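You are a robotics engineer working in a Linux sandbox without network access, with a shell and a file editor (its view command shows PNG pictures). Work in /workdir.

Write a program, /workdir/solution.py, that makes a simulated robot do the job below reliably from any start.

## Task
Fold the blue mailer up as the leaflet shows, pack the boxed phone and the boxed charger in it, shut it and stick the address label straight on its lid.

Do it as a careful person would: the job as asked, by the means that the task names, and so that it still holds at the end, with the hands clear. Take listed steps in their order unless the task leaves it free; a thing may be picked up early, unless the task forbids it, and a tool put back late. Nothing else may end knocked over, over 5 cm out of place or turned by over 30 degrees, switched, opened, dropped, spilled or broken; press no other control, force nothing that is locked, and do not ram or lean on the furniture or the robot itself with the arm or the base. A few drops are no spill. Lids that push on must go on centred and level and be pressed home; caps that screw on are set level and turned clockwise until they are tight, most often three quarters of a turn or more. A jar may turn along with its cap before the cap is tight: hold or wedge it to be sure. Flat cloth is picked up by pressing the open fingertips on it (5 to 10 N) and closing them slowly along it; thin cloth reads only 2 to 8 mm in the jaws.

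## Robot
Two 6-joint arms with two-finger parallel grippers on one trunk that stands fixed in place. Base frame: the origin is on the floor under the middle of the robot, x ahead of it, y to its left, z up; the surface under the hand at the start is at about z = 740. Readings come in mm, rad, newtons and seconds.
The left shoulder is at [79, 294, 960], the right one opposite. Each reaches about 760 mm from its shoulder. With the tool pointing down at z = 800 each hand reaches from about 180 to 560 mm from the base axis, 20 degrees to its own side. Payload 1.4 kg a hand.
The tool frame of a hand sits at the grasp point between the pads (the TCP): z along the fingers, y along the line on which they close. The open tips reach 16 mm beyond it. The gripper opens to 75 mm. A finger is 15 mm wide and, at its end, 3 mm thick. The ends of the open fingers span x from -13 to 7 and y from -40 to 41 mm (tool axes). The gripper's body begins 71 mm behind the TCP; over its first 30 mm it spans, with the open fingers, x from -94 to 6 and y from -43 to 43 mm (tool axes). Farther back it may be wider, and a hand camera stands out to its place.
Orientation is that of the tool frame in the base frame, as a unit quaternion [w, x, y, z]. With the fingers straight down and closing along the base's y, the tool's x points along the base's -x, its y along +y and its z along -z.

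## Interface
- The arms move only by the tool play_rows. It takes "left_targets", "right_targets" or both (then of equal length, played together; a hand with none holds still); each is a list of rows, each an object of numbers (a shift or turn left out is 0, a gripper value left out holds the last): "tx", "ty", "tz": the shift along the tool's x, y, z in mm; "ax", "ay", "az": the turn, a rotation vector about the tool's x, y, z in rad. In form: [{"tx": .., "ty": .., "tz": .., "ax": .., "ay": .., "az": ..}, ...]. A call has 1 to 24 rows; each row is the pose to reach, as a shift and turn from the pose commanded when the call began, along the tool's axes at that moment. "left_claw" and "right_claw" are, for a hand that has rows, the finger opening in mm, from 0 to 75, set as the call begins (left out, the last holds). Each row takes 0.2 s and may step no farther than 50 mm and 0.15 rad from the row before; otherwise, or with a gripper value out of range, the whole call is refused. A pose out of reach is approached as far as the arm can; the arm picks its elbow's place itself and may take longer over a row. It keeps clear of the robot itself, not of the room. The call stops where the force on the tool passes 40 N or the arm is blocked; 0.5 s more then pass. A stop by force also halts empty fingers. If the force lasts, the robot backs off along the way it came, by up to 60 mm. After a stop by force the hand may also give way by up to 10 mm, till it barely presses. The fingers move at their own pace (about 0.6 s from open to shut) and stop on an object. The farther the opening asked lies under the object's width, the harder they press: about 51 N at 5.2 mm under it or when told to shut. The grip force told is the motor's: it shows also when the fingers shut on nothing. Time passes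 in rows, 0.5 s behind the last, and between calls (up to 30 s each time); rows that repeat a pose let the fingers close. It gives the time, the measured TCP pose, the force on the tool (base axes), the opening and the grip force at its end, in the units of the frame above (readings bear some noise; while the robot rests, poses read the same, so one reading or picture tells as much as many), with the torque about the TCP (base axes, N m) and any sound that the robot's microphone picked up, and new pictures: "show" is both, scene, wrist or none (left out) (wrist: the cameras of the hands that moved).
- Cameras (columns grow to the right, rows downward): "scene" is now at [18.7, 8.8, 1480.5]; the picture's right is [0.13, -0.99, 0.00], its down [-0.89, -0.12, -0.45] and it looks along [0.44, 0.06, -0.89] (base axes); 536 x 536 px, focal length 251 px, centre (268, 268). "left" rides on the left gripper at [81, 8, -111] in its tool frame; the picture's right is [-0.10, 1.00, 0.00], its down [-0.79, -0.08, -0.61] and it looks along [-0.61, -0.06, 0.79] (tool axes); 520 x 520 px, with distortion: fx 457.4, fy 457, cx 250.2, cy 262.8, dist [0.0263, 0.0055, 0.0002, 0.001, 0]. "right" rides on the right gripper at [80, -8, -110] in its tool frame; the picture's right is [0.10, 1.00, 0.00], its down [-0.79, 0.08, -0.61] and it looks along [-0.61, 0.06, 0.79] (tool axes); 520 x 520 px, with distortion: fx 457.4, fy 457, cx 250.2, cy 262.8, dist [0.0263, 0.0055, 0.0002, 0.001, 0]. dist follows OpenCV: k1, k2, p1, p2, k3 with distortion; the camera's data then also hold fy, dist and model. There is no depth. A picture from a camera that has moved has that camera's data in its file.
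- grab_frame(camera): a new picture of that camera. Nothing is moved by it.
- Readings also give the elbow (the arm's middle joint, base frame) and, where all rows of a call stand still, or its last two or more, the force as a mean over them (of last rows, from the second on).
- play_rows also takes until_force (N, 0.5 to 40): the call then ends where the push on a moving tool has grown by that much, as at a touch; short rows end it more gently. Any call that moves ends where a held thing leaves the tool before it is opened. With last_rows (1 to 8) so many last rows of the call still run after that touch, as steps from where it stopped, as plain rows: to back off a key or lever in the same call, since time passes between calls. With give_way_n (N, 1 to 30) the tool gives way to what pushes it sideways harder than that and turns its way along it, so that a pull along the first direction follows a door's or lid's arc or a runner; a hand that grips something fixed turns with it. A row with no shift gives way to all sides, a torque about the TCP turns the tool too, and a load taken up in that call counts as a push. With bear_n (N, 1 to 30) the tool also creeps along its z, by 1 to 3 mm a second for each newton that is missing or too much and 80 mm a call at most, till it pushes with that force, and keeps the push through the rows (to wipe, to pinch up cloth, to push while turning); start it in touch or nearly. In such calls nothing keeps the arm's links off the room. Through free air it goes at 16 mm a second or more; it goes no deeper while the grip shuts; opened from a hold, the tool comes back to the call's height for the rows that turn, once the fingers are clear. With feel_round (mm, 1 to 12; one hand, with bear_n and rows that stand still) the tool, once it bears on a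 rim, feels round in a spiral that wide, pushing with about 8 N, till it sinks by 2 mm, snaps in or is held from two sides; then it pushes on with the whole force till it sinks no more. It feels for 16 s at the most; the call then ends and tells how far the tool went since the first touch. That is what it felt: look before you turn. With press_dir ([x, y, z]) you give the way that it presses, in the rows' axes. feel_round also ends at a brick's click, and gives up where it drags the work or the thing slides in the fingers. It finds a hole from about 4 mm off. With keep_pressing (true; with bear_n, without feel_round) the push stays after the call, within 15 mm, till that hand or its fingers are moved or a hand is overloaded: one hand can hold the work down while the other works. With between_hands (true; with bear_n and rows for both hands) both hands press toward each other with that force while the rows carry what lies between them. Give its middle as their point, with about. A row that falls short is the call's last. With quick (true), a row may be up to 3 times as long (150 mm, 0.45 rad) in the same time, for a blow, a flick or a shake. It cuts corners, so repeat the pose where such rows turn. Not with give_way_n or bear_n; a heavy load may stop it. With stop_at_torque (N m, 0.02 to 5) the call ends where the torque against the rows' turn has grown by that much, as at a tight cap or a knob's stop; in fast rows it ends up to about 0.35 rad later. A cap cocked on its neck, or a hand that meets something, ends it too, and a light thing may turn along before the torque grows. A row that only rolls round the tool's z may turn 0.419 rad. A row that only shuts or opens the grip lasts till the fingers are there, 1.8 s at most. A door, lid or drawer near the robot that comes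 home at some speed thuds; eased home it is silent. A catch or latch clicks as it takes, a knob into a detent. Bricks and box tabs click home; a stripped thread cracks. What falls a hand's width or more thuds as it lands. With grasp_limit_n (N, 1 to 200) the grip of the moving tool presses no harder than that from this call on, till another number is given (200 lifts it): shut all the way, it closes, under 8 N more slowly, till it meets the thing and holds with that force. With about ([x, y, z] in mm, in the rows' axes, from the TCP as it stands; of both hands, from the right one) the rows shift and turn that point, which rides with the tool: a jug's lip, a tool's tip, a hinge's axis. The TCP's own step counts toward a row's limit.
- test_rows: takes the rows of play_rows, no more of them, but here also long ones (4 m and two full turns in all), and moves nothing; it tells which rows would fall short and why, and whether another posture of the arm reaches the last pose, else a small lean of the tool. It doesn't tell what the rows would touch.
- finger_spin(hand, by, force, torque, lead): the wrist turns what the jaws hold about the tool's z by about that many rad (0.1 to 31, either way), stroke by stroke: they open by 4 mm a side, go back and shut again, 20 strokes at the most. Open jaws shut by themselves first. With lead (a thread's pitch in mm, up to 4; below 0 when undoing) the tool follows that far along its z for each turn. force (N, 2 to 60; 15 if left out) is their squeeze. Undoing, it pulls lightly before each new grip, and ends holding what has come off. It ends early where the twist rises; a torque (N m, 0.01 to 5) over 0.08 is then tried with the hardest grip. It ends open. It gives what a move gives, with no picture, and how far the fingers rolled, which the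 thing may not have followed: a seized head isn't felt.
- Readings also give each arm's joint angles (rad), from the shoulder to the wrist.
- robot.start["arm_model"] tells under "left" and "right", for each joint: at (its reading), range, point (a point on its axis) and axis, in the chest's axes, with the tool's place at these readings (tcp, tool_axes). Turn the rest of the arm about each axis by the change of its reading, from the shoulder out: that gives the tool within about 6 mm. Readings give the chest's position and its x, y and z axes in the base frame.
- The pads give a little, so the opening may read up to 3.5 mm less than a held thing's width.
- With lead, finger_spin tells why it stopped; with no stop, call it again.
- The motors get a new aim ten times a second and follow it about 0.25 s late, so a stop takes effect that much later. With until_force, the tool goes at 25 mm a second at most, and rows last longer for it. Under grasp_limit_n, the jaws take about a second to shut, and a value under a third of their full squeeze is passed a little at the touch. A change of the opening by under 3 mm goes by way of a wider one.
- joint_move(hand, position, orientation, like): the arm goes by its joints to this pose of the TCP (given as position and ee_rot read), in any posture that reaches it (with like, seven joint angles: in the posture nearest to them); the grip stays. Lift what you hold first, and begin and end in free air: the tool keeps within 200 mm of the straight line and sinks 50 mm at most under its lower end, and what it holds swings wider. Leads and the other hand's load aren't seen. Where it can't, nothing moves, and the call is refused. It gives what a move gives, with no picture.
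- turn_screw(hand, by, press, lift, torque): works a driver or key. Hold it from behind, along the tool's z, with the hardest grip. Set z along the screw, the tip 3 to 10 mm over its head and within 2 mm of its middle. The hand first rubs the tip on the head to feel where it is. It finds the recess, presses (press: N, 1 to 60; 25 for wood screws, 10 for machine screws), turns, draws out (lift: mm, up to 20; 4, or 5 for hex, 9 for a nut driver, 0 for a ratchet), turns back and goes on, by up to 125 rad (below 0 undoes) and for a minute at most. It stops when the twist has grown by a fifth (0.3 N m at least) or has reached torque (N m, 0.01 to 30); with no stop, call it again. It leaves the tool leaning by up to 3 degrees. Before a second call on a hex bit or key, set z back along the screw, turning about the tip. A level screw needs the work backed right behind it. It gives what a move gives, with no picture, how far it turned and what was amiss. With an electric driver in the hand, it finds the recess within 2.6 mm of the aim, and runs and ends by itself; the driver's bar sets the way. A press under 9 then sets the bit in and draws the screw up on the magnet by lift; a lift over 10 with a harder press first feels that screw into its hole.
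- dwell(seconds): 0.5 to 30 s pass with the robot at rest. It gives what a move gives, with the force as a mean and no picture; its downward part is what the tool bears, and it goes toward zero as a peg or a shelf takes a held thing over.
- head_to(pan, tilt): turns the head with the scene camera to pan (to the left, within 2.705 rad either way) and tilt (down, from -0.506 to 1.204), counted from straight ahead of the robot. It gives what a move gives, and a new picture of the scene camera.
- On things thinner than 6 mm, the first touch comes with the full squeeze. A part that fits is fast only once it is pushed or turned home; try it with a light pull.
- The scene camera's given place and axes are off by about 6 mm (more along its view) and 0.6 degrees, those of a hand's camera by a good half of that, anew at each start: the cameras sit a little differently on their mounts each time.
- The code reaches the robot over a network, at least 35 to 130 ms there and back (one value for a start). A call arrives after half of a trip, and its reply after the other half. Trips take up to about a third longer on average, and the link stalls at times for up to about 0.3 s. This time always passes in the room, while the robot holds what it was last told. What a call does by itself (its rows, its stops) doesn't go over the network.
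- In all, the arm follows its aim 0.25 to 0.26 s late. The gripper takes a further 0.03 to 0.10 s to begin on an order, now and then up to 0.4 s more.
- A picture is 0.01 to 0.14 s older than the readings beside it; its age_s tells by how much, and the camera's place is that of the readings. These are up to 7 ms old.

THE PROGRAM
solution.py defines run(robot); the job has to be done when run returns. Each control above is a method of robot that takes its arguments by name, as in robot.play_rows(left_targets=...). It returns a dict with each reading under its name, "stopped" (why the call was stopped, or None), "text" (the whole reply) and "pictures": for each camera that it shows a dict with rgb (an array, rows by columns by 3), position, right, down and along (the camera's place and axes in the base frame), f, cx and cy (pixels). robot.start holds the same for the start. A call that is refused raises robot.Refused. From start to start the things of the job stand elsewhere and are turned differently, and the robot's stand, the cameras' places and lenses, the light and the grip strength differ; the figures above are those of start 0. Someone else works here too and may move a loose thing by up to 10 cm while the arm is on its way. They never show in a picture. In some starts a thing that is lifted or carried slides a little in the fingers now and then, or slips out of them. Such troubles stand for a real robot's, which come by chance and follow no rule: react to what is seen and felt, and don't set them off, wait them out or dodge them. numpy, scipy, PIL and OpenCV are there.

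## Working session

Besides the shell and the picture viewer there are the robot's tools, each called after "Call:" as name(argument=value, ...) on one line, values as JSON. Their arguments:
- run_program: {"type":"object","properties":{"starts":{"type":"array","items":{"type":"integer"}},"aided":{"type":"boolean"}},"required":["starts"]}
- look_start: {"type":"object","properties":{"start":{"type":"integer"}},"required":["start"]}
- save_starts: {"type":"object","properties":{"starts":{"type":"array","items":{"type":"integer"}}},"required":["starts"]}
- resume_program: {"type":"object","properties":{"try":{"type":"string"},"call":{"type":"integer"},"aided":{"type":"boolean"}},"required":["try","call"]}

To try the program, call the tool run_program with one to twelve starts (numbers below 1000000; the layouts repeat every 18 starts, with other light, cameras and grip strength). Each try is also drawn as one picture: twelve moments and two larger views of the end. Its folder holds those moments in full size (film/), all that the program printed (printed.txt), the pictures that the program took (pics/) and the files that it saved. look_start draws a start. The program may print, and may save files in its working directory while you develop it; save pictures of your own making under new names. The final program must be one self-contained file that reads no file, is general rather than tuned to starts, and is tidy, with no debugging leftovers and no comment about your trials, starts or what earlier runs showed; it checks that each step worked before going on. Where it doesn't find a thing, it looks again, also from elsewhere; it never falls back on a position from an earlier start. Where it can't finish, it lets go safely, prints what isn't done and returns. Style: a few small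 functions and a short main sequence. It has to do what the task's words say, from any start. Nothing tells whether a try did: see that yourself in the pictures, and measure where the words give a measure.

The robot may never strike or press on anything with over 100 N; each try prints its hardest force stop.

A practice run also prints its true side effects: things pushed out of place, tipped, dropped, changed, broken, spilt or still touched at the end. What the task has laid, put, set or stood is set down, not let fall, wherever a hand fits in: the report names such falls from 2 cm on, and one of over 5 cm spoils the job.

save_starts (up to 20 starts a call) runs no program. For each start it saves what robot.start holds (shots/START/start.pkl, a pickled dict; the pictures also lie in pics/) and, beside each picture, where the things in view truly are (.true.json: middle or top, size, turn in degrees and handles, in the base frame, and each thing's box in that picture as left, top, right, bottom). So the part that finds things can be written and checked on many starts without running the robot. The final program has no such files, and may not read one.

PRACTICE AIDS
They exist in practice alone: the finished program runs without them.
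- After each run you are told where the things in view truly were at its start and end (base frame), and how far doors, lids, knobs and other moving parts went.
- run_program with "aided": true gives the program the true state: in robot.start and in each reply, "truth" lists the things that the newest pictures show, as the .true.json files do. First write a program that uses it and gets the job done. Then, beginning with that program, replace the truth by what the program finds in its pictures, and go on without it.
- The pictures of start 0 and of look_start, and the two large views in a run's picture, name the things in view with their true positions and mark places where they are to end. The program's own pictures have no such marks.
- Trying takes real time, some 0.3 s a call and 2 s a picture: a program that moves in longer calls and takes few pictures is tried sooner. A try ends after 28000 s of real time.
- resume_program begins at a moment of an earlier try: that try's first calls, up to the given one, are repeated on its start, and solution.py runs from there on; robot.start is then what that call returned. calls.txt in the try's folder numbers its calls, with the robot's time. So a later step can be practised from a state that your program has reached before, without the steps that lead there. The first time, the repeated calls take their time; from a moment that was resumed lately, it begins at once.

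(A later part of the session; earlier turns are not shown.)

```bash
cd /workdir; cat src/p2_world.py
```

```text
# ---------------------------------------------------------------- the things

def blank():
    """Each panel's parent, a point of its crease, the way it runs from there, and its outline on the flat blank.

    The mailer's frame lies under the middle of its base, with x toward the lid; the card is 3 mm thick.
    """
    whole = {'base': (None, 0, 1, [(-51.6, 93.2), (51.6, 93.2)]),
             'front': ('base', -51.6, -1, [(-104.2, 3.5), (-107, 8.3), (-114.6, 10.7), (-114.6, 90), (-51.6, 90)]),
             'back': ('base', 51.6, 1, [(51.6, 90), (114.2, 90)]),
             'lid': ('back', 114.2, 1, [(114.2, 82.5), (215, 82.5)]),
             'tuck': ('lid', 215, 1, [(215, 77.3), (251, 77.3), (261, 74.3), (268, 67.3), (271, 57)])}
    panels = {name: (parent, x * X, way * X, np.array(half + [(a, -b) for a, b in half[::-1]]))
              for name, (parent, x, way, half) in whole.items()}
    for s in (1, -1):
        for name, parent, outline in (
                ('front ear', 'front', [(-112.8, 90), (-111.5, 112), (-98, 137), (-58, 137), (-54.5, 132), (-55, 90)]),
                ('back ear', 'back', [(55, 90), (54.5, 132), (58, 137), (98, 137), (111.5, 112), (112.8, 90)]),
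                ('wing', 'lid', [(116, 82.5), (120.3, 97), (127.3, 110.5), (139.5, 124), (158, 136), (188.3, 136), (207.2, 82.5)]),
                ('outer', 'base', [(-53, 93.2), (-53, 156.3), (53, 156.3), (53, 93.2)]),
                ('top', ('outer', s), [(-48.4, 156.3), (-48.2, 163), (48.2, 163), (48.4, 156.3)]),
                ('inner', ('top', s), [(-48.2, 163), (-46, 223.3), (46, 223.3), (48.2, 163)])):
            panels[name, s] = (parent, outline[0][1] * s * Y, s * Y, (np.array(outline) * [1, s])[::s])
    return panels


PANELS = blank()
BOUNDS = np.array([[[*outline.min(0), 0], [*outline.max(0), 3]] for *_, outline in PANELS.values()])
ENDS = {'back': 1, 'front': -1}
SEATED = {'outer': 89.6, 'top': 88, 'inner': 91, 'front ear': 89.4, 'back ear': 89.4}     # the angles of a finished side
GOODS = {'phone': (128, 56, 19), 'charger': (78, 46, 20)}
LABEL, FEEDER_TOP, LID_TOP = (80, 60, 0), 75, 63.5
LABEL_SPOT = -21        # how far left of the lid's middle the leaflet shows the label


def folded(angles):
    """The frame that takes each panel from the flat blank to where it is at these angles."""
    frames = {}
    for name, (parent, point, way, _) in PANELS.items():
        R, pivot = turn(way[1] * X - way[0] * Y, angles.get(name, 0)), point + 1.5 * Z
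        frames[name] = frames.get(parent, np.eye(4)) @ frame(R, pivot - R @ pivot)
    return frames


def block(T, low, high, room):
    """A box, from corner low to corner high of frame T, that the arms should pass at a distance of room."""
    return inv(T @ frame(p=np.add(low, high) / 2)), np.subtract(high, low) / 2, room


def stack(blocks):
    return [np.array(column) for column in zip(*blocks)]


def clearance(blocks, balls):
    """For each of the stacked blocks, how much more room the balls leave it than is wanted."""
    frames, halves, wanted = blocks
    beyond = np.abs(frames[:, :3, :3] @ balls[:, :3].T + frames[:, :3, 3:]) - halves[:, :, None]
    return (np.linalg.norm(np.maximum(beyond, 0), axis=1) + np.minimum(beyond.max(1), 0) - balls[:, 3]).min(1) - wanted


class Thing:
    """Something on the table; its pose, once it is found, lies under its middle, with x along its length."""

    def __init__(self, name, size=None, pose=None):
        self.name, self.size, self.pose = name, size, pose
        self.sure = self.placed = False     # whether it has been seen since it was last handled, and seen in its final place


class Cell(Rig):
    """The arms, and what is known of everything around them."""

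    def __init__(self, robot):
        super().__init__(robot)
        self.mailer, self.label = Thing('mailer'), Thing('label', LABEL)
        self.goods = [Thing(name, size) for name, size in GOODS.items()]
        self.angles = dict.fromkeys(list(PANELS)[1:], 0.)
        self.scene_error, self.held, self.seated = np.zeros(6), None, set()
        self.corner = self.leaflet = self.front = self.feeder = self.place = None

    def surroundings(self):
        """The robot's own plate and pole, the walls of the room, and the leaflet."""
        return [block(np.eye(4), [-77, -420, 815], [162, 420, 858], 14), block(np.eye(4), [-50, -50, 873], [50, 50, 1500], 50),
                *(block(on_table(*self.corner, yaw), [0, -2000, 0], [500, 2000, 2000], 20) for yaw in (45, -45)),
                block(on_table(self.leaflet, self.corner[1]) @ frame(turn(Y, 22)), [0, -250, 0], [200, 250, 260], 15)]

    def eased(self, hand, T):
        """The tool frame T, leant a little about the fingertips if that keeps the arm off its limits and its surroundings."""
        def strain(T):
            room = clearance(blocks, arm.balls(ik(hand, T), 40))
            return max(8 - 100 * margin(hand, T), 0) + np.maximum(-10 - room, 0).sum() / 4

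        arm, blocks = self.arms[hand], stack(self.surroundings())
        for _ in range(8):
            if strain(T) > 0:
                T = min((at(apply(T, 16 * Z), turn(axis, way) @ T[:3, :3]) for axis in (X, Y, Z) for way in (-2, 2)), key=strain)
        return T

    def blocks(self, without=None):
        blocks = [block(np.eye(4), [-2000, -2000, 0], [2000, 2000, TABLE], 12), *self.surroundings()]
        blocks += [block(self.feeder, [-21, -62, -FEEDER_TOP], [105, 62, 0], 15)] * (without is not self.label)
        blocks += [block(good.pose, np.multiply(good.size, [-.5, -.5, 0]), np.multiply(good.size, [.5, .5, 1]), 12)
                   for good in self.goods if good is not without and not good.placed]
        return blocks + [block(self.mailer.pose @ T, *bounds, 12) for T, bounds in zip(folded(self.angles).values(), BOUNDS)]


# ---------------------------------------------------------------- getting about

FOLDED = -.35, 1.85, 1.4, 1.57, 0       # the joints of an arm that is out of the way, but for the first
# Places to try on a way: so far back along the fingers, then so far ahead, to the hand's own side, and up.
DETOURS = ((0, 0, 0, 40), (0, 0, 0, 90), (0, 0, 0, 160), (45, 0, 0, 0), (110, 0, 0, 0), (0, 0, 90, 0), (0, -40, 0, 70),
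           (30, 0, 130, 60), (30, -80, 40, 110), (30, -60, 200, 40), (60, -40, 120, 170))


class Space:
    """What one arm has to keep clear of."""

    def __init__(self, cell, hand, width, without=None):
        self.hand, self.arm, self.width = hand, cell.arms[hand], width
        self.blocks, self.other = stack(cell.blocks(without)), cell.arms[OTHER[hand]].shape

    def room(self, q):
        """The room that is left to each obstacle, beyond what is wanted, at joint angles q."""
        balls = self.arm.balls(q, self.width)
        apart = cdist(balls[:, :3], self.other[:, :3]) - balls[:, 3:] - self.other[:, 3]
        return np.r_[clearance(self.blocks, balls), apart.min() - 25, apart[2 * len(FINGER):, 2 * len(FINGER):].min() - 50]

    def ease(self, poses, fixed=False):
        """How well the arm reaches all these poses, among all things or the fixed ones: above 0 if it does, 20 at best."""
        reach = 100 * min(margin(self.hand, T) for T in poses) - 4
        return reach - 100 if reach < 0 else min(20, reach, *(self.room(ik(self.hand, T))[:7 if fixed else None].min() + 8 for T in poses))

    def route(self, start, goal):
        """Joint angles to pass from one tool frame to another: the shortest way that leaves the most room."""
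        spots = [shift(T @ frame(p=-back * Z), x, y * SIDE[self.hand], z) for T in (start, goal) for back, x, y, z in DETOURS]
        nodes = np.array([ik(self.hand, T) for T in [start, goal] + [T for T in spots if margin(self.hand, T) > .03]])
        cost, tried = 350 * cdist(nodes, nodes) + 30, set()
        while True:
            came, way = shortest_path(cost, indices=0, return_predecessors=True)[1], [1]
            while way[0]:
                way.insert(0, came[way[0]])
            new = set(zip(way, way[1:])) - tried
            if not new:
                return nodes[way]
            for a, b in new:
                cost[a, b] += 6 * sum((np.minimum(self.room(q), 0) ** 2).sum() for q in between(nodes[a], nodes[b], .055))
            tried |= new


def between(a, b, step):
    return np.linspace(a, b, int(np.linalg.norm(b - a) / step) + 2)[1:]


def travel(cell, hand, T, jaws=None, force=NIL, without=None):
    """Take a hand to T through free air, slowly where it is tight; the jaws change where there is the most room."""
    arm = cell.arms[hand]
    if margin(hand, T) < -.05:
        raise Trouble(f'a pose lies beyond the {hand} arm')
    if not arm.sure:
        cell.swing(hand, shift(arm.aim, z=15))
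    space = Space(cell, hand, max(arm.width, jaws or 0), without)
    nodes = space.route(arm.goal, T)
    joints = [nodes[0]]
    for a, b in zip(nodes, nodes[1:]):
        tight = min(space.room(q).min() for q in between(a, b, .1)) < 10
        joints += [*between(a, b, .06 if tight else .11), b]
    path = [(fk(hand, q), np.r_[force, NIL]) for q in joints[:-1]]
    change = 0 if jaws is None or abs(jaws - arm.width) < 3 else int(np.argmax([min(space.room(q).min(), 15) for q in joints[:-1]]))
    if change:
        cell.move({hand: path[:change]}, step=48)
    cell.move({hand: path[change:]}, step=48, jaws=jaws, hold=max(0, 3 + change - len(path)))


def park(cell, hand):
    travel(cell, hand, fk(hand, [0, *FOLDED]))


def fold_away(cell, bearing):
    """Turn both arms, folded up, to a bearing: at -1.2 they are out of the head camera's sight."""
    for hand, arm in cell.arms.items():
        for first in [arm.q[0] / 2] * bool(arm.q[1] > -.2) + [bearing]:
            cell.swing(hand, fk(hand, [first, *FOLDED]))


def aim_camera(hand, target, R, distance):
    """The tool frame, turned by R, whose camera has the target in plain view at this distance."""
    return frame(R, target - R @ ([81, 8 * SIDE[hand], -111] + distance * np.array([-.45, 0, .89])))


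class Hand:
    """A hand that is moved in the frame of a thing; with side -1 that frame is mirrored, left for right."""

    def __init__(self, cell, name, side=1, thing=None):
        self.cell, self.name, self.arm, self.thing = cell, name, cell.arms[name], thing or cell.mailer
        self.flip = np.diag([1., side, 1, 1])

    def world(self, T):
        return self.cell.eased(self.name, self.thing.pose @ self.flip @ T @ self.flip)

    def local(self, T):
        return self.flip @ inv(self.thing.pose) @ T @ self.flip

    @property
    def pose(self):
        return self.local(self.arm.pose)

    @property
    def goal(self):
        return self.local(self.arm.goal)

    def tip(self, jaw=0):
        return apply(self.pose, [0, jaw, 16])

    def path(self, *items):
        """Poses, each alone or paired with the force (and torque) that the fingertips are to exert, in the base frame."""
        R = (self.thing.pose @ self.flip)[:3, :3]
        pairs = [item if isinstance(item, tuple) else (item, NIL) for item in items]
        return [(self.world(T), np.r_[R @ push[:3], self.flip[1, 1] * R @ np.r_[push, NIL][3:6]]) for T, push in pairs]

    def go(self, *items, **options):
        self.cell.move({self.name: self.path(*items)}, **options)

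    def travel(self, T, jaws=None, **options):
        travel(self.cell, self.name, self.world(T), jaws, **options)

    def press(self, T, push, within=6):
        """Lower the fingertips to T, again if they land too far off, and bear on them."""
        push = np.array(push, float)
        for _ in range(3):
            self.go(shift(T, z=6), step=10, settle=1)
            self.go(shift(T, z=-1), (shift(T, z=-1), .15 * push), (T, .4 * push), (T, push), step=3.5)
            miss = (self.tip() - apply(T, 16 * Z))[:2]
            if np.linalg.norm(miss) < within:
                break
            self.go(T, shift(T, z=12), step=6)
        else:
            self.go(shift(T, z=-1), (T, .4 * push), (T, push), step=3.5)

    def lift(self, height=25):
        self.go(self.pose, shift(self.pose, z=8), shift(self.pose, z=height), step=15)

    def follow(self, T, push, tries=3, within=2.2, **options):
        """Move to T against springy card, pushing harder for what the tips still miss; returns the push."""
        for _ in range(tries):
            self.go((T, push), step=8, **options)
            miss, options = apply(T, 16 * Z) - self.tip(), {}
            if np.linalg.norm(miss) < within:
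                break
            push = push + miss * [.22, .22, .4]
            push /= max(1, np.linalg.norm(push) / 12)
        return push
```

```bash
cd /workdir; cat src/p4_fold.py
```

```text
# ---------------------------------------------------------------- holding and sliding

# Where one hand pins the mailer while the other works on its left: pose, jaws, wrench, and the height to come down from.
HOLDS = {'far wall': (at([0, -205, 3], tilt(90, 0, -30)), 70, [0, 0, -22, 0, 264, 0], 30),
         'base': (at([-10, -38, 4], tilt(90, -5, -30)), 0, [0, 3, -21], 85),
         'goods': (at([-8, -18, 42], tilt(90, -20, -30)), 0, [0, 0, -20], 50),
         'wall': (at([-10, -89.5, 66], tilt(0, 0, -35)), 0, [0, 0, -24], 30)}


def hold(cell, side, spot):
    """Pin the mailer with the hand of the other side, and return the hand of this side for the work."""
    if cell.held != (HAND[-side], spot):
        release(cell)
        T, jaws, push, height = HOLDS[spot]
        holder = Hand(cell, HAND[-side], side)
        approach(holder, shift(T, z=height), jaws)
        holder.press(T, push)
        cell.held = holder.name, spot
    return Hand(cell, HAND[side], side)


def release(cell):
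    if cell.held:
        (hand, spot), cell.held = cell.held, None
        Hand(cell, hand).lift(HOLDS[spot][3])
        stand_by(cell, hand)


def two_tips(R, gape, first, second):
    """The wrench when the fingertip on the tool's +y side and the other one exert these forces."""
    return np.r_[np.add(first, second), np.cross(R[:, 1] * gape / 2, np.subtract(first, second))]


def side_touch(cell, side, point, target):
    """How easily, and in what pose, a hand puts its shut fingertips to a point on its side of the mailer and goes along to target."""
    space, flip, best = Space(cell, HAND[side], 0), np.diag([1, side, 1, 1]), (-np.inf, None)
    space.other = space.other + 1000 * np.r_[Z, 0]
    options = [(abs(yaw) / 30 + abs(to_x) / 10 + abs(to_y - 10 - point[2] * .7) / 10, at(point, tilt(yaw, to_x, to_y)))
               for yaw, to_x, to_y in product((0, -45, 45, -90, 90), (0, -15, 15, 30), (0, 10, 25))]
    for cost, T in sorted(options, key=lambda option: option[0]):
        if 8 - cost > best[0]:
            near = flip @ shift(T, 0, 14, 14) @ flip
            ease = min(8, space.ease([cell.mailer.pose @ near]), space.ease([target @ near], fixed=True))
            best = max(best, (ease - cost, T), key=lambda option: option[0])
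    return best


def clamp(cell, target):
    """The best pair of hand poses for taking the mailer by its side edges, by its flat ears, or by its finished sides."""
    points = [[x, 226, 0] for x in (0, 30, -30)] + [[x, 140, 0] for x in (-80, 80) if max(cell.angles['front'], cell.angles['back']) < 5]
    options = []
    for point in [[x, 98, 22] for x in (0, 15, -15)] if len(cell.seated) == 2 else points:
        eases, poses = zip(*(side_touch(cell, side, point, target) for side in (1, -1)))
        options.append((min(eases) - abs(point[0]) / 25, poses))
    return zip((Hand(cell, HAND[side], side) for side in (1, -1)), max(options, key=lambda option: option[0])[1])


def slide_mailer(cell, target):
    """Take the mailer between the fingertips of both hands and slide it over the table to the pose target."""
    def together(path, **options):
        cell.move({hand.name: hand.path(*path(T, -1.5 * Z * (T[2, 3] < 25), hand.flip @ way @ hand.flip)) for hand, T in touches}, **options)

    def carried_by(T, down, D):
        along = apply(D, T[:3, 3]) - T[:3, 3]
        rub = down + .6 * down[2] * -along / (np.linalg.norm(along) + 3)
        return [(blend(np.eye(4), D, t) @ T, rub - 3 * blend(np.eye(4), D, t)[:3, 1]) for t in (.05, .25, .5, .75, 1)]

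    touches, way = list(clamp(cell, target)), inv(cell.mailer.pose) @ target
    for hand, T in touches:
        approach(hand, shift(T, 0, 14, 20), 0)
    together(lambda T, down, D: [shift(T, 0, 14, 6)], settle=1)
    together(lambda T, down, D: [(shift(T, 0, 13, -1), down), (shift(T, z=-1), down - Y), (T, down - 3 * Y)], step=4)
    together(carried_by, step=12, hold=1)
    for _ in range(2):
        cell.move({name: [(arm.goal, arm.wrench + np.r_[(arm.goal - arm.pose)[:2, 3] / 5, 0, NIL])] for name, arm in cell.arms.items()}, hold=1)
    cell.mailer.pose = target
    together(lambda T, down, D: [(T, down), shift(T, 0, 14, 2), shift(T, 0, 18, 25)], step=8)


# ---------------------------------------------------------------- front and back wall

def round_crease(crease, way, angle, along, off=0.):
    """The point so far along a panel that stands at this angle, and so far off its outer face."""
    c, s = np.cos(np.radians(angle)), np.sin(np.radians(angle))
    return crease + along * (c * way + s * Z) + off * (s * way - c * Z)


def bear_down(hand, way):
    """Press an overfolded wall on, so that it springs back no farther than upright."""
    for ahead, down, rows in ((3.5, 8, 0), (6, 14, 0), (7.5, 19, 0), (8, 23, 3)):
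        hand.go((at(hand.tip(), hand.goal[:3, :3]), [way * ahead, 0, -down]), step=7, hold=rows)


def pry_front(cell):
    """One fingertip pins the base behind the crease while the other levers the front wall up by its edge."""
    def lever(point, lean, gape, pin=0, lift=0):
        R = tilt(-90, lean)
        return at(point, R, gape / 2), two_tips(R, 63, -(pin + lift) * Z, lift * turn(Y, lean) @ Z)

    def pivot():
        return np.r_[hand.tip(hand.arm.width / 2)[:2], 3]

    hand, start = Hand(cell, 'left'), np.radians(cell.angles['front'])
    edge = np.array([-51.6 - 63 * np.cos(start), 45, 3])
    T, push = lever(edge + 70.5 * X, -3.5, 75, 21, -4)
    approach(hand, shift(T, z=25), 75)
    hand.press(T, push)
    hand.go(lever(edge + 64 * X, -3.5, 64, 21, -4), jaws=58 * np.cos(.8 * start), grip=25, hold=9)
    hand.go(lever(pivot(), 1, hand.arm.width, 18, 1), lever(pivot(), 14, hand.arm.width, 14, 8), step=4)
    point, gape = pivot(), hand.arm.width
    lean = 36 if gape > 49 else 14
    hand.go(lever(point, lean, gape, 11, 6.4), jaws=43, grip=24, step=6)
    hand.go(lever(point + Z, lean, hand.arm.width + 6), jaws=hand.arm.width + 6)
    hand.go(lever(point + 8 * Z, lean, 70), lever(point + 70 * Z, 20, 70), jaws=70, step=12)


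# By the back wall's angle: the fingertip along it, to the left and off it; the hand's tilt; the push across, along and to the right.
BACK_SWEEP = ((12, 178, 54, 20, 0, -20, 45, .1, 0, .2), (28, 178, 46, 20, 0, -18, 58, .8, 0, .7),
              (45, 178, 44, 15, 0, -8, 58, 1, 0, .5), (65, 178, 46, 10, 0, 0, 52, 1, 0, .2),
              (88, 170, 45, 7, 10, 5, 42, 1, .5, 0), (105, 145, 30, 6, 55, 14, 28, 1, 1, 0),
              (120, 90, 20, 5, 70, 18, 20, 1, 1.5, 0), (135, 58, 20, 5, 70, 12, 15, 1, 1.5, 0))


def behind_lid(angle, effort=1.):
    along, y, off, yaw, to_x, to_y, across, inward, right = lookup(angle, BACK_SWEEP)
    return (at(round_crease([51.6, y, 1.5], X, angle, along, off), tilt(yaw, to_x, to_y)),
            effort * (round_crease(NIL, X, angle, -inward, -400 / along * across) - right * Y))


def raise_back(cell):
    """Press on the started front wall, which rocks the lid off the table; reach under it and swing it up."""
    def rocker(x, lean, jaw, front, rear):
        R = turn(Y, lean) @ tilt(90, 0, -15)
        return at([x, 0, 3], R, jaw), two_tips(R, 74, -front * Z, -rear * Z)

    release(cell)
    holder, hand = Hand(cell, 'right'), Hand(cell, 'left')
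    T, push = rocker(-99, -14, 37.5, 7, 0)
    approach(holder, shift(T, z=25), 75)
    holder.go(shift(T, z=25), settle=1)
    holder.go(T, (T, push), step=5)
    hand.travel(at(round_crease([51.6, 105, 1.5], X, 12, 180, 28), tilt(0, -25, 30)), 0)
    hand.go(hand.goal, settle=1)
    hand.go(behind_lid(12, 0), step=12)
    holder.go(rocker(-99, -4, 37.5, 7, 2), rocker(-25, 6, -37.5, 0, 22), step=3)
    hand.go(*map(behind_lid, (28, 45, 65, 88)), step=12, hold=1)
    hand.go(behind_lid(65, .4), behind_lid(45, 0), behind_lid(35, 0), step=15)
    cell.angles['back'] = 39
    holder.lift()
    T, jaws, push, height = HOLDS['far wall']
    holder.travel(shift(T, z=height), jaws)
    holder.press(T, push)
    cell.held = 'right', 'far wall'


def at_front(point, lean, jaw=0):
    """The tool frame that puts the lower corner of a fingertip on a point, with the jaws across the front wall."""
    R = turn(Y, lean) @ tilt(-90, 0, 30)
    return at(point - 6 * R[:, 0], R, jaw)


def on_front(angle, along, off=0., y=10):
    return round_crease([-51.6, y, 1.5], -X, angle, along, off)


def fork_front(hand, start):
    """Take the started front wall between the closing fingers, turn it in over the base and let it back."""
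    def fork(angle):
        lean = -3 * (90 - angle) / (90 - start)
        slant = np.radians(angle - lean)
        point = on_front(angle, 63, 1.5) - depth * turn(Y, lean) @ Z
        return at_front(point, lean, -min(gape - 8, (depth * np.cos(slant) + 3) / np.sin(slant)) / 2), [0, 0, -5, 0, 200, 0]

    edge, inner = on_front(start, 63, 1.5), on_front(start, max(10, 63 - 22 / np.sin(np.radians(start))), -1.5)
    gape = inner[0] - edge[0] + 8
    depth = edge[2] - inner[2] - 2 + .05 * gape
    hand.travel(shift(at_front(inner, -3, gape / 2), z=30), gape)
    hand.press(at_front(inner, -3, gape / 2), -5 * Z)
    hand.go((fork(start)[0], -6 * Z), jaws=0, grip=25, hold=5)
    for angles in ((35, 45), (60, 75, 90)):
        hand.go(*[fork(max(angle, start)) for angle in angles], step=5.5)
    hand.go(*[(at_front(on_front(90 + lean, 63 - depth), lean), [0, 0, -6, 0, 200, 0]) for lean in (10, 20, 36)], jaws=0, grip=50, step=8)
    hand.go((at_front(on_front(115, 38, 2), 22, -12.5), [1, 0, -1]), jaws=25, step=6, hold=1)
    hand.go(*[at_front(on_front(*spot), lean, -12.5) for *spot, lean in ((100, 38, 2, 10, 10), (75, 42, 3, 14, 0), (52, 52, 4, 22, 0))], step=10)


def fold_front(cell):
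    """Bring the front wall up, sweep it in over the base and press it down."""
    hand, start = hold(cell, 1, 'far wall'), max(cell.angles['front'], 15)
    if start < 45:
        fork_front(hand, start)
    else:
        T = at_front(on_front(start - 12, 52, 4, 22), 0, -12.5)
        hand.travel(shift(T, z=40), 25)
        hand.go(T, step=12)
    hand.go(hand.goal, settle=1)
    hand.go(*[(at_front(on_front(angle, 54, 2, 22), lean, -12.5), [ahead, 0, -down])
              for angle, lean, ahead, down in ((72, 0, .5, 0), (92, 3, 1, .5), (110, 5, 1.3, 1.3), (128, 5, 1.5, 3))], step=8)
    bear_down(hand, 1)
    hand.go(*[shift(hand.pose, x, 0, z) for x, z in ((0, 0), (-14, 14), (-38, 24), (-62, 28), (-58, 70))], step=12)


def fold_back(cell):
    """Swing the lid over the base and press the back wall down."""
    hand, start = hold(cell, 1, 'far wall'), min(cell.angles['back'], 85)
    hand.travel(shift(behind_lid(start - 6)[0], y=62), 0)
    hand.go(behind_lid(start - 6, 0), step=15)
    hand.go(*[behind_lid(angle) for angle in (45, 65, 88, 105, 115) if angle > start], step=12)
    hand.go(behind_lid(120, .7), (behind_lid(135)[0], [-1.5, 0, -2.5]), step=7)
    bear_down(hand, -1)
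    hand.go(hand.pose)
    hand.go(*[behind_lid(angle, 0) for angle in (135, 120, 105, 88)], shift(behind_lid(88)[0], 25), step=20)


# ---------------------------------------------------------------- ears and side walls

# By an ear's angle: that of its wall, which gives way, and the hand's tilt at the back and at the front.
EAR_SWEEP = ((-34, 78, 20, 15, 42, 60, -22, 37), (-12, 78, 20, 15, 44, 60, -22, 38), (15, 80, 20, 10, 45, 60, -24, 40),
             (45, 80, 20, 0, 47, 60, -25, 40), (70, 78, 20, -10, 48, 60, -25, 40), (95, 74, 20, -15, 50, 60, -24, 40),
             (120, 68, 20, -20, 50, 60, -20, 40), (140, 63, 20, -25, 50, 60, -15, 40), (155, 60, 20, -25, 50, 60, -13, 40))


def fold_ear(cell, wall, side):
    """Sweep an ear round with the shut fingertips, nearly onto its wall."""
    right_wall(cell, wall, side)
    hand, end, ear, path = hold(cell, side, 'base'), ENDS[wall], (wall + ' ear', 1), []
    for angle, leaning, *tilts in EAR_SWEEP:
        panel = folded({wall: leaning, ear: angle})[ear]
        T = at(apply(panel, [end * 69, 125 if angle < 80 else 123, -6]), tilt(*tilts[:3] if end > 0 else tilts[3:]))
        path.append((shift(T, z=max(0, 20 - apply(T, 16 * Z)[2])), 1.4 * (angle > 0) * panel[:3, 2]))
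    hand.travel(shift(path[0][0], 0, 35, 15), 0)
    hand.go(path[0], step=12, settle=1)
    hand.go(path[1], step=8)
    for T, push in path[2:6]:
        hand.follow(T, push, within=6)
    hand.go(*path[6:], step=6)
    hand.go(*[shift(hand.goal, -end * x, y, z) for x, y, z in (NIL, (25, -3, 8), (40, 20, 45))], step=20)
    cell.angles.update({wall: 60, (wall + ' ear', side): 85})
    right_wall(cell, wall, side)


def right_wall(cell, wall, side, least=73):
    """Bring a wall that was pushed out upright again, the back one by the lid's wing."""
    if cell.angles[wall] < least:
        hand, end = hold(cell, side, 'base'), ENDS[wall]
        T = at([54, 122, 122], tilt(0, -14, 20)) if end > 0 else at([-64, 60, 48], tilt(30, -10, 25))
        hand.travel(shift(T, end * (20 + T[2, 3] / 45 * (90 - cell.angles[wall])), 2), 0)
        hand.go((T, -1.5 * end * X), step=12)
        hand.go(shift(T, 18 * end, 2), shift(T, 18 * end, 40, 15), step=20)
        cell.angles[wall] = 83


def squeeze(hand, T, back, grip):
    """Shut the jaws on a flap and its wall, and let the flap spring back toward x by back."""
    hand.go(T, jaws=0, grip=grip, step=4, hold=9)
    hand.go(shift(T, back), jaws=44, hold=2)


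def chain_end(angle, under, x, to_x, to_y, inward, up):
    """A fingertip against the far edge of a side wall's three panels, when these stand at this angle."""
    return (at(round_crease([x, 93.2, 1.5], Y, angle, 129.5) + [0, 3.5, -under], tilt(0, to_x, to_y)),
            round_crease(NIL, Y, angle, -inward, -up))


def start_side(hand):
    """Lift the side's far edge off the table by the friction of one pad, until its creases have given."""
    def edge(angle, inward=0, up=0):
        lean, under = lookup(angle, ((0, 15, 0), (10, 20, 0), (20, 30, 1), (32, 30, 4), (44, 30, 12), (56, 30, 16)))
        R = tilt(0, 0, lean)
        return at(round_crease([-27, 93.2, 0], Y, angle, 130) + under * R[:, 2], R, 15), round_crease(NIL, Y, angle, -inward, -up)

    T = edge(0)[0]
    for push in (10.5, 11, 9, 12):
        hand.travel(shift(T, 0, 12, 25), 30)
        hand.go(shift(T, 0, 12, 6), step=12, settle=1)
        hand.go((shift(T, 0, 12, -1), -4 * Z), (T, [0, -3, -4]), (T, [0, -push, -4]), (T, [0, -push, -1]), step=4)
        hand.go(edge(3, push, .8), edge(10, push - 2, 1.2), edge(20, 6, 1.2), step=5)
        if (hand.pose - hand.goal)[1, 3] > -13:
            hand.go(edge(32, 5, 1.2), edge(44, 4, 1.2), edge(56, 3, 1.2), step=8)
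            hand.go(edge(44, 1, .5), edge(32, 1, .5), edge(22, 1, .3), edge(12), shift(edge(12)[0], y=16), step=12)
            return
        hand.go(edge(20), step=15)
    raise Trouble('the side does not come off the table')


def raise_side(hand):
    """Reach under the far edge of a started side and swing it upright."""
    path = []
    for angle in np.linspace(7, 92, 10):
        under, to_x, inward, up = lookup(angle, ((7, 13, -8, 4, .8), (45, 13, -25, 2.5, 1.2), (65, 15, -25, 1, 1.2), (92, 26, -25, 0, 1.2)))
        path.append(chain_end(angle, under, -16, to_x, 10, inward, up))
    hand.travel(shift(path[0][0], 0, 14, 20), 0)
    hand.go(shift(path[0][0], y=10), step=12, settle=1)
    hand.go((path[0][0], path[0][1] * [1, 1, 0]), step=3)
    hand.go(*path[:5], step=10)
    hand.go(*path[5:], step=12)


# Rolling the inner wall over: where the inner fingertip goes, the hand's lean, and the push to the left and up.
ROLL = ((70, 100, 15, -1.5, -.7), (58, 88, 15, -1.5, -1.5), (51, 70, 15, -1, -2.3), (50, 50, 10, 0, -2.3), (52, 32, 5, .5, -2))
ROLL_AGAIN = ((172, 70, 15, 0, 0), (136, 68, 15, -1, -.5), (104, 80, 15, -1.5, -1), (69, 76, 15, -1.5, -1.5), *ROLL[2:])


def fold_side(cell, side):
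    """Swing the outer wall upright, and roll the inner wall over it and down with the inner finger."""
    def rolling(rows):
        return [(at([-16, y, z], tilt(0, -25, to_y), -30), [0, *push]) for y, z, to_y, *push in rows]

    for wall in ENDS:
        right_wall(cell, wall, side, 73 if cell.seated else 90)
    hand = hold(cell, side, 'base')
    if cell.angles['top', side] + cell.angles['inner', side] > 50:
        path = rolling(ROLL_AGAIN)
        hand.travel(path[0][0], 60)
    else:
        if cell.angles['outer', side] + cell.angles['inner', side] / 2 < 14:
            start_side(hand)
        raise_side(hand)
        path = rolling(ROLL)
        hand.go(path[0], jaws=60, step=8, hold=2)
    hand.go(*path[1:-2], step=8)
    hand.go(*path[-2:], step=8)
    hand.go(at([-20, 84, 26], tilt(0, -20)), jaws=24, step=4, hold=1)
    seat_wall(hand, side)


def seat_wall(hand, side):
    """Pinch the doubled wall and drag its inner half down until the tab clicks into the base."""
    cell, T, drag = hand.cell, at([-29, 90, 30], tilt(0, -11)), [4, 0, -26]
    cell.heard = ''
    for _ in range(3):
        hand.go(shift(T, z=-9), jaws=22, step=4)
        hand.go((T, 3 * Z), jaws=7.5, step=4, hold=3)
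        if not 10.8 < hand.arm.width < 20:
            break
    for grip in (17, 15, 19, 16, 21, 17) * (5 < hand.arm.width < 20):
        if 'click' in cell.heard:
            break
        hand.go(T, jaws=13, hold=2)
        hand.go(T, jaws=0, grip=7, hold=5)
        hand.go(T, jaws=0, grip=grip, hold=3)
        if hand.arm.grip < 23:
            hand.go((T, drag), (shift(T, z=-6), drag), step=3, hold=2)
            hand.go(hand.pose)
    hand.go(hand.pose, jaws=max(22, min(hand.arm.width + 10, 75)), hold=1)
    hand.go(shift(T, -8, 0, 48), step=25)
    if 'click' in cell.heard:
        cell.seated.add(side)
        cell.angles.update({(name, side): angle for name, angle in SEATED.items()})
        hand.go(at([-14, 90, 80], tilt(0, -20)), jaws=0, step=15)
        hand.press(at([-14, 90, 68], tilt(0, -20)), -22 * Z)
        hand.lift()


# ---------------------------------------------------------------- the lid

def fold_wing(cell, side):
    """Sweep the wing round with the rear finger, then squeeze it flat against the lid."""
    def sweep(angle):
        x, along, push = lookup(angle, ((-30, 62, 38, 0), (0, 54, 38, 1.2), (20, 45, 38, 2.2), (60, 45, 37, 2.2),
                                        (100, 49, 36, 2.2), (140, 50, 34, 1.8)))
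        swung = turn(Z, angle)
        return at([x, 82.5, 108] + swung @ [5, along, 0], R, -31), -push * swung[:, 0]

    hand, R = hold(cell, side, 'goods'), tilt(-90, 0, 50)
    hand.travel(shift(sweep(-28)[0], 0, 60, 25), 62)
    hand.go(sweep(-28)[0], step=15, settle=1)
    for angles in ((0, 15, 30), (45, 60), (80, 100), (120, 140)):
        hand.go(*map(sweep, angles), step=7)
    squeeze(hand, at([51, 58, 108], R), -14, 30)
    hand.go(hand.goal @ frame(p=-75 * Z), step=15)


def fold_tuck(cell):
    """Pinch the flap at the top of the upright lid and roll it forward."""
    def pinch(tuck, back, lid, push):
        T = folded({'back': back, 'lid': lid, 'tuck': tuck})['tuck'] @ at([249, -35, 1.5], R)
        return T, [push, 0, 0, 0, -150 * (push > 0), 0]

    hold(cell, -1, 'wall')
    hand, fingers = Hand(cell, 'right'), np.array([-1, 1, 0]) / np.sqrt(2)
    R, start = np.c_[np.cross(Z, fingers), Z, fingers], np.clip(cell.angles['tuck'], 0, 45)
    T = pinch(start, 87, 0, 0)[0]
    hand.travel(shift(T, 0, -60, 35), 50)
    hand.go(T, step=15, settle=1)
    hand.go(T, jaws=0, grip=45, hold=4)
    hand.go(pinch(max(start, 20), 85, -2, .7), pinch(50, 83, -6, 1.5), step=8)
    hand.go(pinch(75, 83, -9, 2), pinch(98, 83, -12, 2), step=8)
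    hand.go(pinch(75, 86, -3, 0), pinch(55, 90, 0, 0), step=10)
    hand.go(hand.goal, jaws=40, hold=2)
    hand.go(hand.goal @ frame(p=-50 * Z), step=15)


def shut_lid(cell):
    """Swing the lid down from behind, curl its flap in with the front finger, and steer the flap into the box."""
    def panels(lid, tuck=0):
        return folded({'back': 91, 'lid': lid - 1, 'tuck': tuck})

    def on_lid(lid, lean, gape, to_y=-27):
        return at(apply(panels(lid)['lid'], [198, 38, -1.5]), tilt(90, -lean, to_y), -gape / 2)

    def on_both(lid, tuck, along):
        span = apply(panels(lid)['lid'], [198, 38, -1.5]) - apply(panels(lid, tuck)['tuck'], [215 + along, 38, -.5])
        return on_lid(lid, np.degrees(np.arctan2(span[2], span[0])), np.linalg.norm(span)), np.linalg.norm(span)

    def shove(lid, force):
        return force * panels(lid)['lid'][:3, 2]

    hold(cell, -1, 'wall')
    hand, start = Hand(cell, 'right'), np.clip(cell.angles['lid'] + cell.angles['back'] - 90, 0, 50)
    hand.travel(on_lid(start - 24, 10, 0, -30), 0)
    hand.go(hand.goal, settle=1)
    hand.go(*[(on_lid(lid, lean, 0), shove(lid, force)) for lid, lean, force in ((0, 8, 1), (15, 5, 2.5), (30, 0, 2.8), (40, -8, 2.5))
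              if lid >= min(start, 40)], step=10)
    push = hand.follow(on_lid(40, -10, 28), shove(40, 1.5), tries=1, jaws=28)
    push = hand.follow(on_lid(40, -10, 54), push, jaws=54)
    for tuck, along in ((58, 42), (70, 41), (82, 40), (94, 39), (106, 38), (116, 36)):
        T, gape = on_both(42, tuck, along)
        push = hand.follow(T, push + .8 * panels(42, tuck)['tuck'][:3, 2], jaws=gape)
    for lid in (50, 58, 66):
        push = hand.follow(on_both(lid, 116, 36)[0], push)
    hand.go((on_lid(68, 30, 48), shove(68, 2.5) + 2 * X), jaws=48, step=8)
    hand.go((on_lid(70, 5, 60), shove(70, 3)), jaws=60, step=8)
    hand.go((on_lid(80, 0, 60), shove(80, 4)), (on_lid(90, -3, 60, -35), shove(90, 6)), step=6)
    hand.go((hand.goal, shove(90, 12)), step=4, hold=2)
    hand.lift(40)
```

```bash
cd /workdir; cat src/p5_pack.py src/p6_main.py
```

```text
# ---------------------------------------------------------------- the goods

def footprint(good):
    """Balls that fill a boxed good, in its own frame."""
    length, width, height = good.size
    return np.array([[x, y, height / 2, 16] for x in np.linspace(13 - length / 2, length / 2 - 13, 5) for y in (13 - width / 2, width / 2 - 13)])


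def grasps(good):
    return [at([0, 0, 4 + abs(lean) / 10], turn(Z, yaw) @ tilt(0, lean)) for lean in (0, 10, -10, 20, -20) for yaw in (0, 180)]


def best_grasp(cell, good, pose):
    """The ease and the tool frame of the best grasp of a good that lies at pose."""
    def ease(T):
        return min(space.ease([shift(pose @ T, z=z) for z in (20, 90)]), 10,
                   space.ease([shift(packed_pose(cell.place, good, -90 * np.sign(T[0, 0])) @ T, z=z) for z in (20, 70)], fixed=True))

    space = Space(cell, 'right', 75, without=good)
    space.other = space.other + 1000 * np.r_[Y, 0]
    return max(((ease(T) - k / 4, T) for k, T in enumerate(grasps(good))), key=lambda option: option[0])


def free_spot(cell, good):
    """The nearest pose at which a good is out of the way of the work and easy to pick up; None if it lies so already."""
    def clear(blocks, pose):
        return clearance(blocks, np.c_[apply(pose, balls[:, :3]), balls[:, 3]]).min()

    balls, about = footprint(good), stack(cell.blocks(without=good)[3:])
    work = stack([block(blend(cell.mailer.pose, cell.place, t) @ T, *bounds, 45)
                  for t in (0, .5, 1) for T, bounds in zip(folded(cell.angles).values(), BOUNDS)])
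    here = min(clear(about, good.pose), 0) - 2
    steps = sorted(((x, y) for x in range(-300, 301, 30) for y in range(-300, 61, 30)), key=lambda step: np.hypot(*step))
    for x, y in steps:
        pose, spare = shift(good.pose, x, y), 10 * bool(x or y)
        if (clear(work, pose) > spare and pose[0, 3] > cell.front + 50 + spare and clear(about, pose) > 2 * spare - 5
                and all(clear(about, blend(good.pose, pose, t)) > here for t in np.arange(.1, 1, .1))
                and best_grasp(cell, good, pose)[0] > spare / 2):
            return pose if spare else None
    return None


def slide_good(cell, good, target):
    """Drag a good over the table to the pose target, with a fingertip on its top."""
    space, options = Space(cell, 'right', 0, without=good), []
    for lean, yaw in product((0, -15, 15, -30), range(0, 360, 45)):
        T = at([0, 0, good.size[2] + abs(lean) / 10], turn(Z, yaw) @ tilt(0, lean))
        options.append((min(space.ease([shift(pose @ T, z=z) for pose in (good.pose, target) for z in (25, 60)]), 12) - abs(lean) / 10, T))
    hand, T, way = Hand(cell, 'right', thing=good), max(options, key=lambda option: option[0])[1], inv(good.pose) @ target
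    good.sure = False
    hand.travel(shift(T, z=30), 28)
    hand.press(T, -7 * Z)
    push = 3 * way[:3, 3] / np.linalg.norm(way[:3, 3]) - 7 * Z
    hand.go((blend(T, way @ T, .1), push), (way @ T, push), step=10)
    hand.lift()
    good.pose = target


def in_the_way(cell):
    """The goods that had better lie elsewhere, the outermost first, and where."""
    spots = [(good, free_spot(cell, good)) for good in sorted(cell.goods, key=lambda good: good.pose[1, 3]) if not good.placed]
    return [(good, spot) for good, spot in spots if spot is not None]


def make_room(cell):
    """Slide the goods to where they are out of the way and easy to pick up."""
    if in_the_way(cell):
        for good in cell.goods:
            good.sure = good.placed
        look(cell)
        for _ in range(3):
            for good, spot in in_the_way(cell)[:1]:
                slide_good(cell, good, spot)
                look(cell)


def set_down(cell, good, T, pose):
    """Carry a good that is held by grasp T over the box's walls to a pose, and set it down there."""
    hand, weight = Hand(cell, 'right', thing=Thing(good.name, pose=pose)), good.size[0] / 60 * Z
    hand.travel(shift(T, z=815 - pose[2, 3]), force=weight, without=good)
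    hand.go((shift(T, z=10), weight), step=15, settle=1)
    hand.go((shift(T, z=-1), -2 * Z), step=3)
    hand.arm.load = hand.arm.load[:0]
    hand.go(T, jaws=good.size[1] + 9, hold=3)
    hand.go(shift(T, z=820 - pose[2, 3]), step=25)


def pack(cell, good):
    """Pick a good up by its sides and set it down in the box; if that fails on the way, put it back."""
    def holding():
        return abs(hand.arm.width - good.size[1]) < 5

    release(cell)
    make_room(cell)
    hand, balls, good.sure = Hand(cell, 'right', thing=good), footprint(good), False
    for _ in range(3):
        T = best_grasp(cell, good, good.pose)[1]
        hand.travel(aim_camera('right', 10 * Z, T[:3, :3], 240), 75)
        if find_closely(cell, good, 'right') < 15:
            break
    hand.travel(shift(T, z=30), 75)
    hand.go(T, step=10, settle=1)
    hand.go(T, jaws=0, grip=32, hold=5)
    if not holding():
        raise Trouble(f'the {good.name} is not in the fingers')
    hand.go((shift(T, z=25), good.size[0] / 60 * Z), step=12)
    hand.arm.load = np.c_[apply(inv(T), balls[:, :3]), balls[:, 3]]
    try:
        set_down(cell, good, T, packed_pose(cell.mailer.pose, good, -90 * np.sign(T[0, 0])))
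    except Trouble:
        if holding():
            set_down(cell, good, T, good.pose)
        raise


# ---------------------------------------------------------------- the label

FREE = 64       # how much of the label hangs from the fingers


def at_label(x, z, gape, yaw, lean):
    """The tool frame, in the label's frame, with the lower fingertip x beyond the label's near edge and z above it."""
    return at([x - LABEL[0] / 2, 0, z], tilt(yaw, -lean), np.sign(yaw) * gape / 2)


def over_lid(x, z, yaw, lean, gape=0):
    """The tool frame, in the mailer's frame, with the far fingertip x beyond the lid's middle and z above the lid."""
    return at([x, LABEL_SPOT, LID_TOP + z], tilt(yaw, -lean), -np.sign(yaw) * gape / 2)


def label_plan(cell):
    """The hand's yaw and lean for the label, and the nearest pose of the box at which the hand can lay it so."""
    space, options = Space(cell, 'left', 26, without=cell.label), []
    space.other = space.other - 1000 * np.r_[Y, 0]
    for yaw, lean in ((yaw, lean) for lean in (45, 38, 30) for yaw in (-90, 90)):
        pick = space.ease([cell.label.pose @ at_label(x, z, 26, yaw, lean) for x, z in ((-25, 40), (-12, -12), (45, 75))])
        for y, turned in ((y, turned) for y in range(0, 181, 30) for turned in (0, -10, -20, -30)):
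            pose = shift(cell.mailer.pose, y=y) @ frame(turn(Z, turned))
            lay = min(100 * margin('left', pose @ over_lid(*spot, yaw, angle)) - 4
                      for *spot, angle in ((-4, 80, lean), (-24, 5, lean), (-24, 5, -6), (0, 0, 0)))
            room = (np.linalg.norm((pose - cell.feeder)[:2, 3]) - 250) / 3
            cost = (45 - lean) / 4 + y / 60 + abs(turned) / 8 + 2 * bool(y or turned)
            options.append((min(pick, lay, room, 10) - cost, yaw, lean, pose))
    return max(options, key=lambda option: option[0])[1:]


def take_label(cell, yaw, lean):
    """Pinch the label by its overhang and peel it off the feeder."""
    def edge(x, z, gape=0):
        return at_label(x, z, gape, yaw, lean)

    hand = Hand(cell, 'left', thing=cell.label)
    for _ in range(3):
        hand.travel(aim_camera('left', -10 * X, tilt(yaw, -lean / 2), 210), 75)
        if find_closely(cell, cell.label, 'left') < 15:
            break
    hand.travel(edge(-25, 40, 26), 26)
    hand.go(edge(-12, -4, 26), step=15, settle=1)
    hand.go(edge(-5, -12, 26), edge(7, -12, 26), step=5, settle=1)
    hand.go(edge(7, -7, 26), edge(10.5, 3, 26), step=4, settle=1)
    for gape in (14, 6, 0):
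        hand.go(edge(10.5, 3, gape), jaws=gape, hold=3 * (gape == 0))
    hand.go(edge(14, 15), edge(24, 35), edge(34, 55), edge(45, 75), edge(40, 100), step=6)


def lay_label(cell, yaw, lean):
    """Touch the label's far end to the lid, lay the rest down behind it, and draw the fingers off it."""
    hand, slope = Hand(cell, 'left'), np.radians(92 - lean)
    x, z, end = LABEL[0] / 2 - FREE * np.cos(slope), FREE * np.sin(slope), LABEL[0] / 2 - FREE
    hand.arm.load = np.array([[side, 0, 16 + along, 14] for side in (-18, 18) for along in (10, 32, 54)], float)
    for _ in range(3):
        hand.travel(over_lid(x, z + 35, yaw, lean))
        if not has_moved(cell, 'left'):
            break
    hand.arm.load = hand.arm.load[:0]
    hand.go(over_lid(x, z + 8, yaw, lean), step=10, settle=1)
    hand.go(over_lid(x, z, yaw, lean), over_lid(end + 12.2, z - 10, yaw, lean), step=3)
    hand.go(over_lid(end + 7, 25, yaw, lean), over_lid(end + 4.5, 14, yaw, lean), step=3)
    hand.go(over_lid(end + 5, 14, yaw, 20), over_lid(end + 7, 14, yaw, -4), step=8)
    hand.go(over_lid(end + 7, 14, yaw, -6, 8), jaws=8)
    for gape in (18, 30, 42):
        hand.go((over_lid(end + 9, 0, yaw, -6, gape), [0, 0, -8, 0, 4 * gape, 0]), jaws=gape)
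    hand.lift(25)


def stick_label(cell):
    release(cell)
    yaw, lean, pose = label_plan(cell)
    if gap(pose, cell.mailer.pose) @ [1, 100] > 5:
        slide_mailer(cell, pose)
        look(cell)
    park(cell, 'right')
    cell.label.sure = False
    take_label(cell, yaw, lean)
    lay_label(cell, yaw, lean)
    smooth_label(cell, yaw)


def smooth_label(cell, yaw):
    """Press on the label's middle and open the jaws along it, track by track."""
    hand = Hand(cell, 'left')
    for y in (7, -7, 22, -22):
        T = shift(over_lid(0, 0, yaw, 0), y=y)
        hand.go(shift(T, z=20), jaws=0, hold=2)
        hand.press(T, -11 * Z)
        hand.go((T, -11 * Z), jaws=72, hold=3)
        hand.lift(25)


# ---------------------------------------------------------------- the job

def find_all(cell, view):
    """Find the flat blank, the room round it, the goods and the label; returns what is missing."""
    pose = match_mailer(view, {}, on_table(400, 60), 300, range(-60, 61, 4))[0]
    pose, score = match_mailer(view, {}, pose, 20, range(-4, 5))
    if score < .5:
        return ['mailer']
    cell.mailer.pose = pose
    find_room(cell, view)
    return find_loose(cell, view)


def working_place(cell):
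    """Where the blank lies square to the robot, within reach of both hands, and clear of the feeder, the leaflet and the room's wall."""
    wall = cell.corner[0] - cell.corner[1] - 535
    x = max(cell.front + 95, min(cell.leaflet - (282 if cell.angles['back'] < 25 else 230), np.clip(wall + 75, 366, 377)))
    feeder = apply(cell.feeder, [[-21, -60, 0], [103, -60, 0]])[:, 1].min()
    return on_table(x, min(np.clip(max(x - wall, min(cell.mailer.pose[1, 3], 40)), 25, 65), feeder - (150 if 1 in cell.seated else 290)))


def hand_views(cell):
    """Show both hands' cameras the flat blank from many sides."""
    views = []
    for hand in SIDE:
        for T in calibration_poses(cell, hand):
            travel(cell, hand, T, 75)
            views.append(View(cell, hand))
        park(cell, hand)
    return views


def learn_arms(cell):
    """Learn from the flat blank how far the arms' readings and the cameras' places are off."""
    seek(cell, find_all)
    before, cell.place = cell.mailer.pose, working_place(cell)
    views = hand_views(cell)
    scene = seek(cell, find_all)
    if gap(before, cell.mailer.pose) @ [1, 100] > 10:
        raise Trouble('the mailer has moved')
    calibrate(cell, [scene, *views])
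    scene.camera = scene.placed(cell.scene_error)
    find_room(cell, scene)
    for thing in (*cell.goods, cell.label):
        thing.sure = False
    find_loose(cell, scene)


def line_up(cell):
    """Slide the mailer to the working place unless it lies near enough."""
    cell.place = working_place(cell)
    for _ in range(3):
        if (np.abs([*(cell.mailer.pose - cell.place)[:2, 3], heading(cell.mailer.pose)]) < [15, 22, 6.5]).all():
            return
        release(cell)
        make_room(cell)
        slide_mailer(cell, cell.place)
        look(cell)


def back_off(cell, hand):
    """Open a hand's fingers a little, and draw them back from the work."""
    arm, idle = cell.arms[hand], np.zeros(6)
    arm.load = arm.load[:0]
    cell.play([{hand: arm.aim}] * 3, **{hand + '_claw': min(arm.width + 10, 75.)})
    if not arm.sure:
        cell.swing(hand, fk(hand, arm.q))
    away = max(arm.pose @ frame(p=-60 * Z), shift(arm.pose, z=60), key=lambda T: min(margin(hand, T), 0))
    cell.move({hand: [(arm.pose, idle), (away, idle)]}, step=15)


def let_go(cell):
    """Take both hands off the work, the one that holds it last."""
    if cell.held:
        holder = Hand(cell, cell.held[0])
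        holder.go((holder.pose, -15 * Z))
    for hand, arm in cell.arms.items():
        if arm.pose[2, 3] < TABLE + 240 and not (cell.held and hand == cell.held[0]):
            back_off(cell, hand)
    release(cell)


def recover(cell, doubt):
    """Let go and take stock after trouble, even if that gives more of it."""
    for _ in range(3):
        with suppress(Trouble):
            let_go(cell)
            return look(cell, doubt)
    raise Trouble('the hands cannot get clear, or a thing is lost')


def prepare(cell):
    for _ in range(3):
        with suppress(Trouble):
            learn_arms(cell)
            return look(cell)
        let_go(cell)
    raise Trouble('not all things could be found')


def step(cell, action, expected, done, tries=7):
    """Repeat an action until it is seen to have worked; expected holds the angles that it should leave."""
    for _ in range(tries):
        if not done():
            try:
                line_up(cell)
                action()
                cell.angles.update(expected)
                look(cell, expected)
            except Trouble:
                recover(cell, expected)
    if not done():
        raise Trouble('it does not work')


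def job(cell):
    """The steps of the job: what each is, its action, the angles that it should leave, and how to tell that it is done."""
    def stands(name, least):
        return lambda: cell.angles[name] >= least

    yield 'start the front wall', partial(pry_front, cell), {'front': 20}, stands('front', 16)
    yield 'raise the back wall', partial(raise_back, cell), {'back': 39, 'front': 10}, stands('back', 25)
    yield 'fold the back wall', partial(fold_back, cell), {'back': 80}, stands('back', 74)
    yield 'lift the front wall', partial(pry_front, cell), {'front': 22, 'back': 78}, stands('front', 18)
    yield 'fold the front wall', partial(fold_front, cell), {'front': 78, 'back': 70}, stands('front', 74)
    for wall, s in (('front', 1), ('front', -1), ('back', -1), ('back', 1)):
        ear = wall + ' ear', s
        yield f'fold the {HAND[s]} {wall} ear', partial(fold_ear, cell, wall, s), {wall: 80, ear: 85}, stands(ear, 72)
    for s in (1, -1):
        yield (f'fold the {HAND[s]} wall', partial(fold_side, cell, s), {('outer', s): 89.6, 'front': 88, 'back': 88},
               partial(cell.seated.__contains__, s))
    for good in cell.goods:
        yield f'pack the {good.name}', partial(pack, cell, good), {}, partial(getattr, good, 'placed')
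    for s in (1, -1):
        yield f'fold the {HAND[s]} wing', partial(fold_wing, cell, s), {('wing', s): 90, 'back': 89}, stands(('wing', s), 82)
    yield 'fold the tuck flap', partial(fold_tuck, cell), {'tuck': 48, 'back': 85}, stands('tuck', 38)
    yield 'shut the lid', partial(shut_lid, cell), {'lid': 91, 'tuck': 88, 'back': 90}, stands('lid', 84)
    yield 'stick the label on', partial(stick_label, cell), {}, lambda: cell.label.placed


def run(robot):
    cell = Cell(robot)
    steps = list(job(cell))
    try:
        prepare(cell)
        while steps:
            step(cell, *steps[0][1:])
            steps.pop(0)
    except (Trouble, robot.Refused) as trouble:
        print(f"Not done: {', '.join(what for what, *_ in steps)} ({trouble}).")
        with suppress(Trouble, robot.Refused):
            let_go(cell)
```

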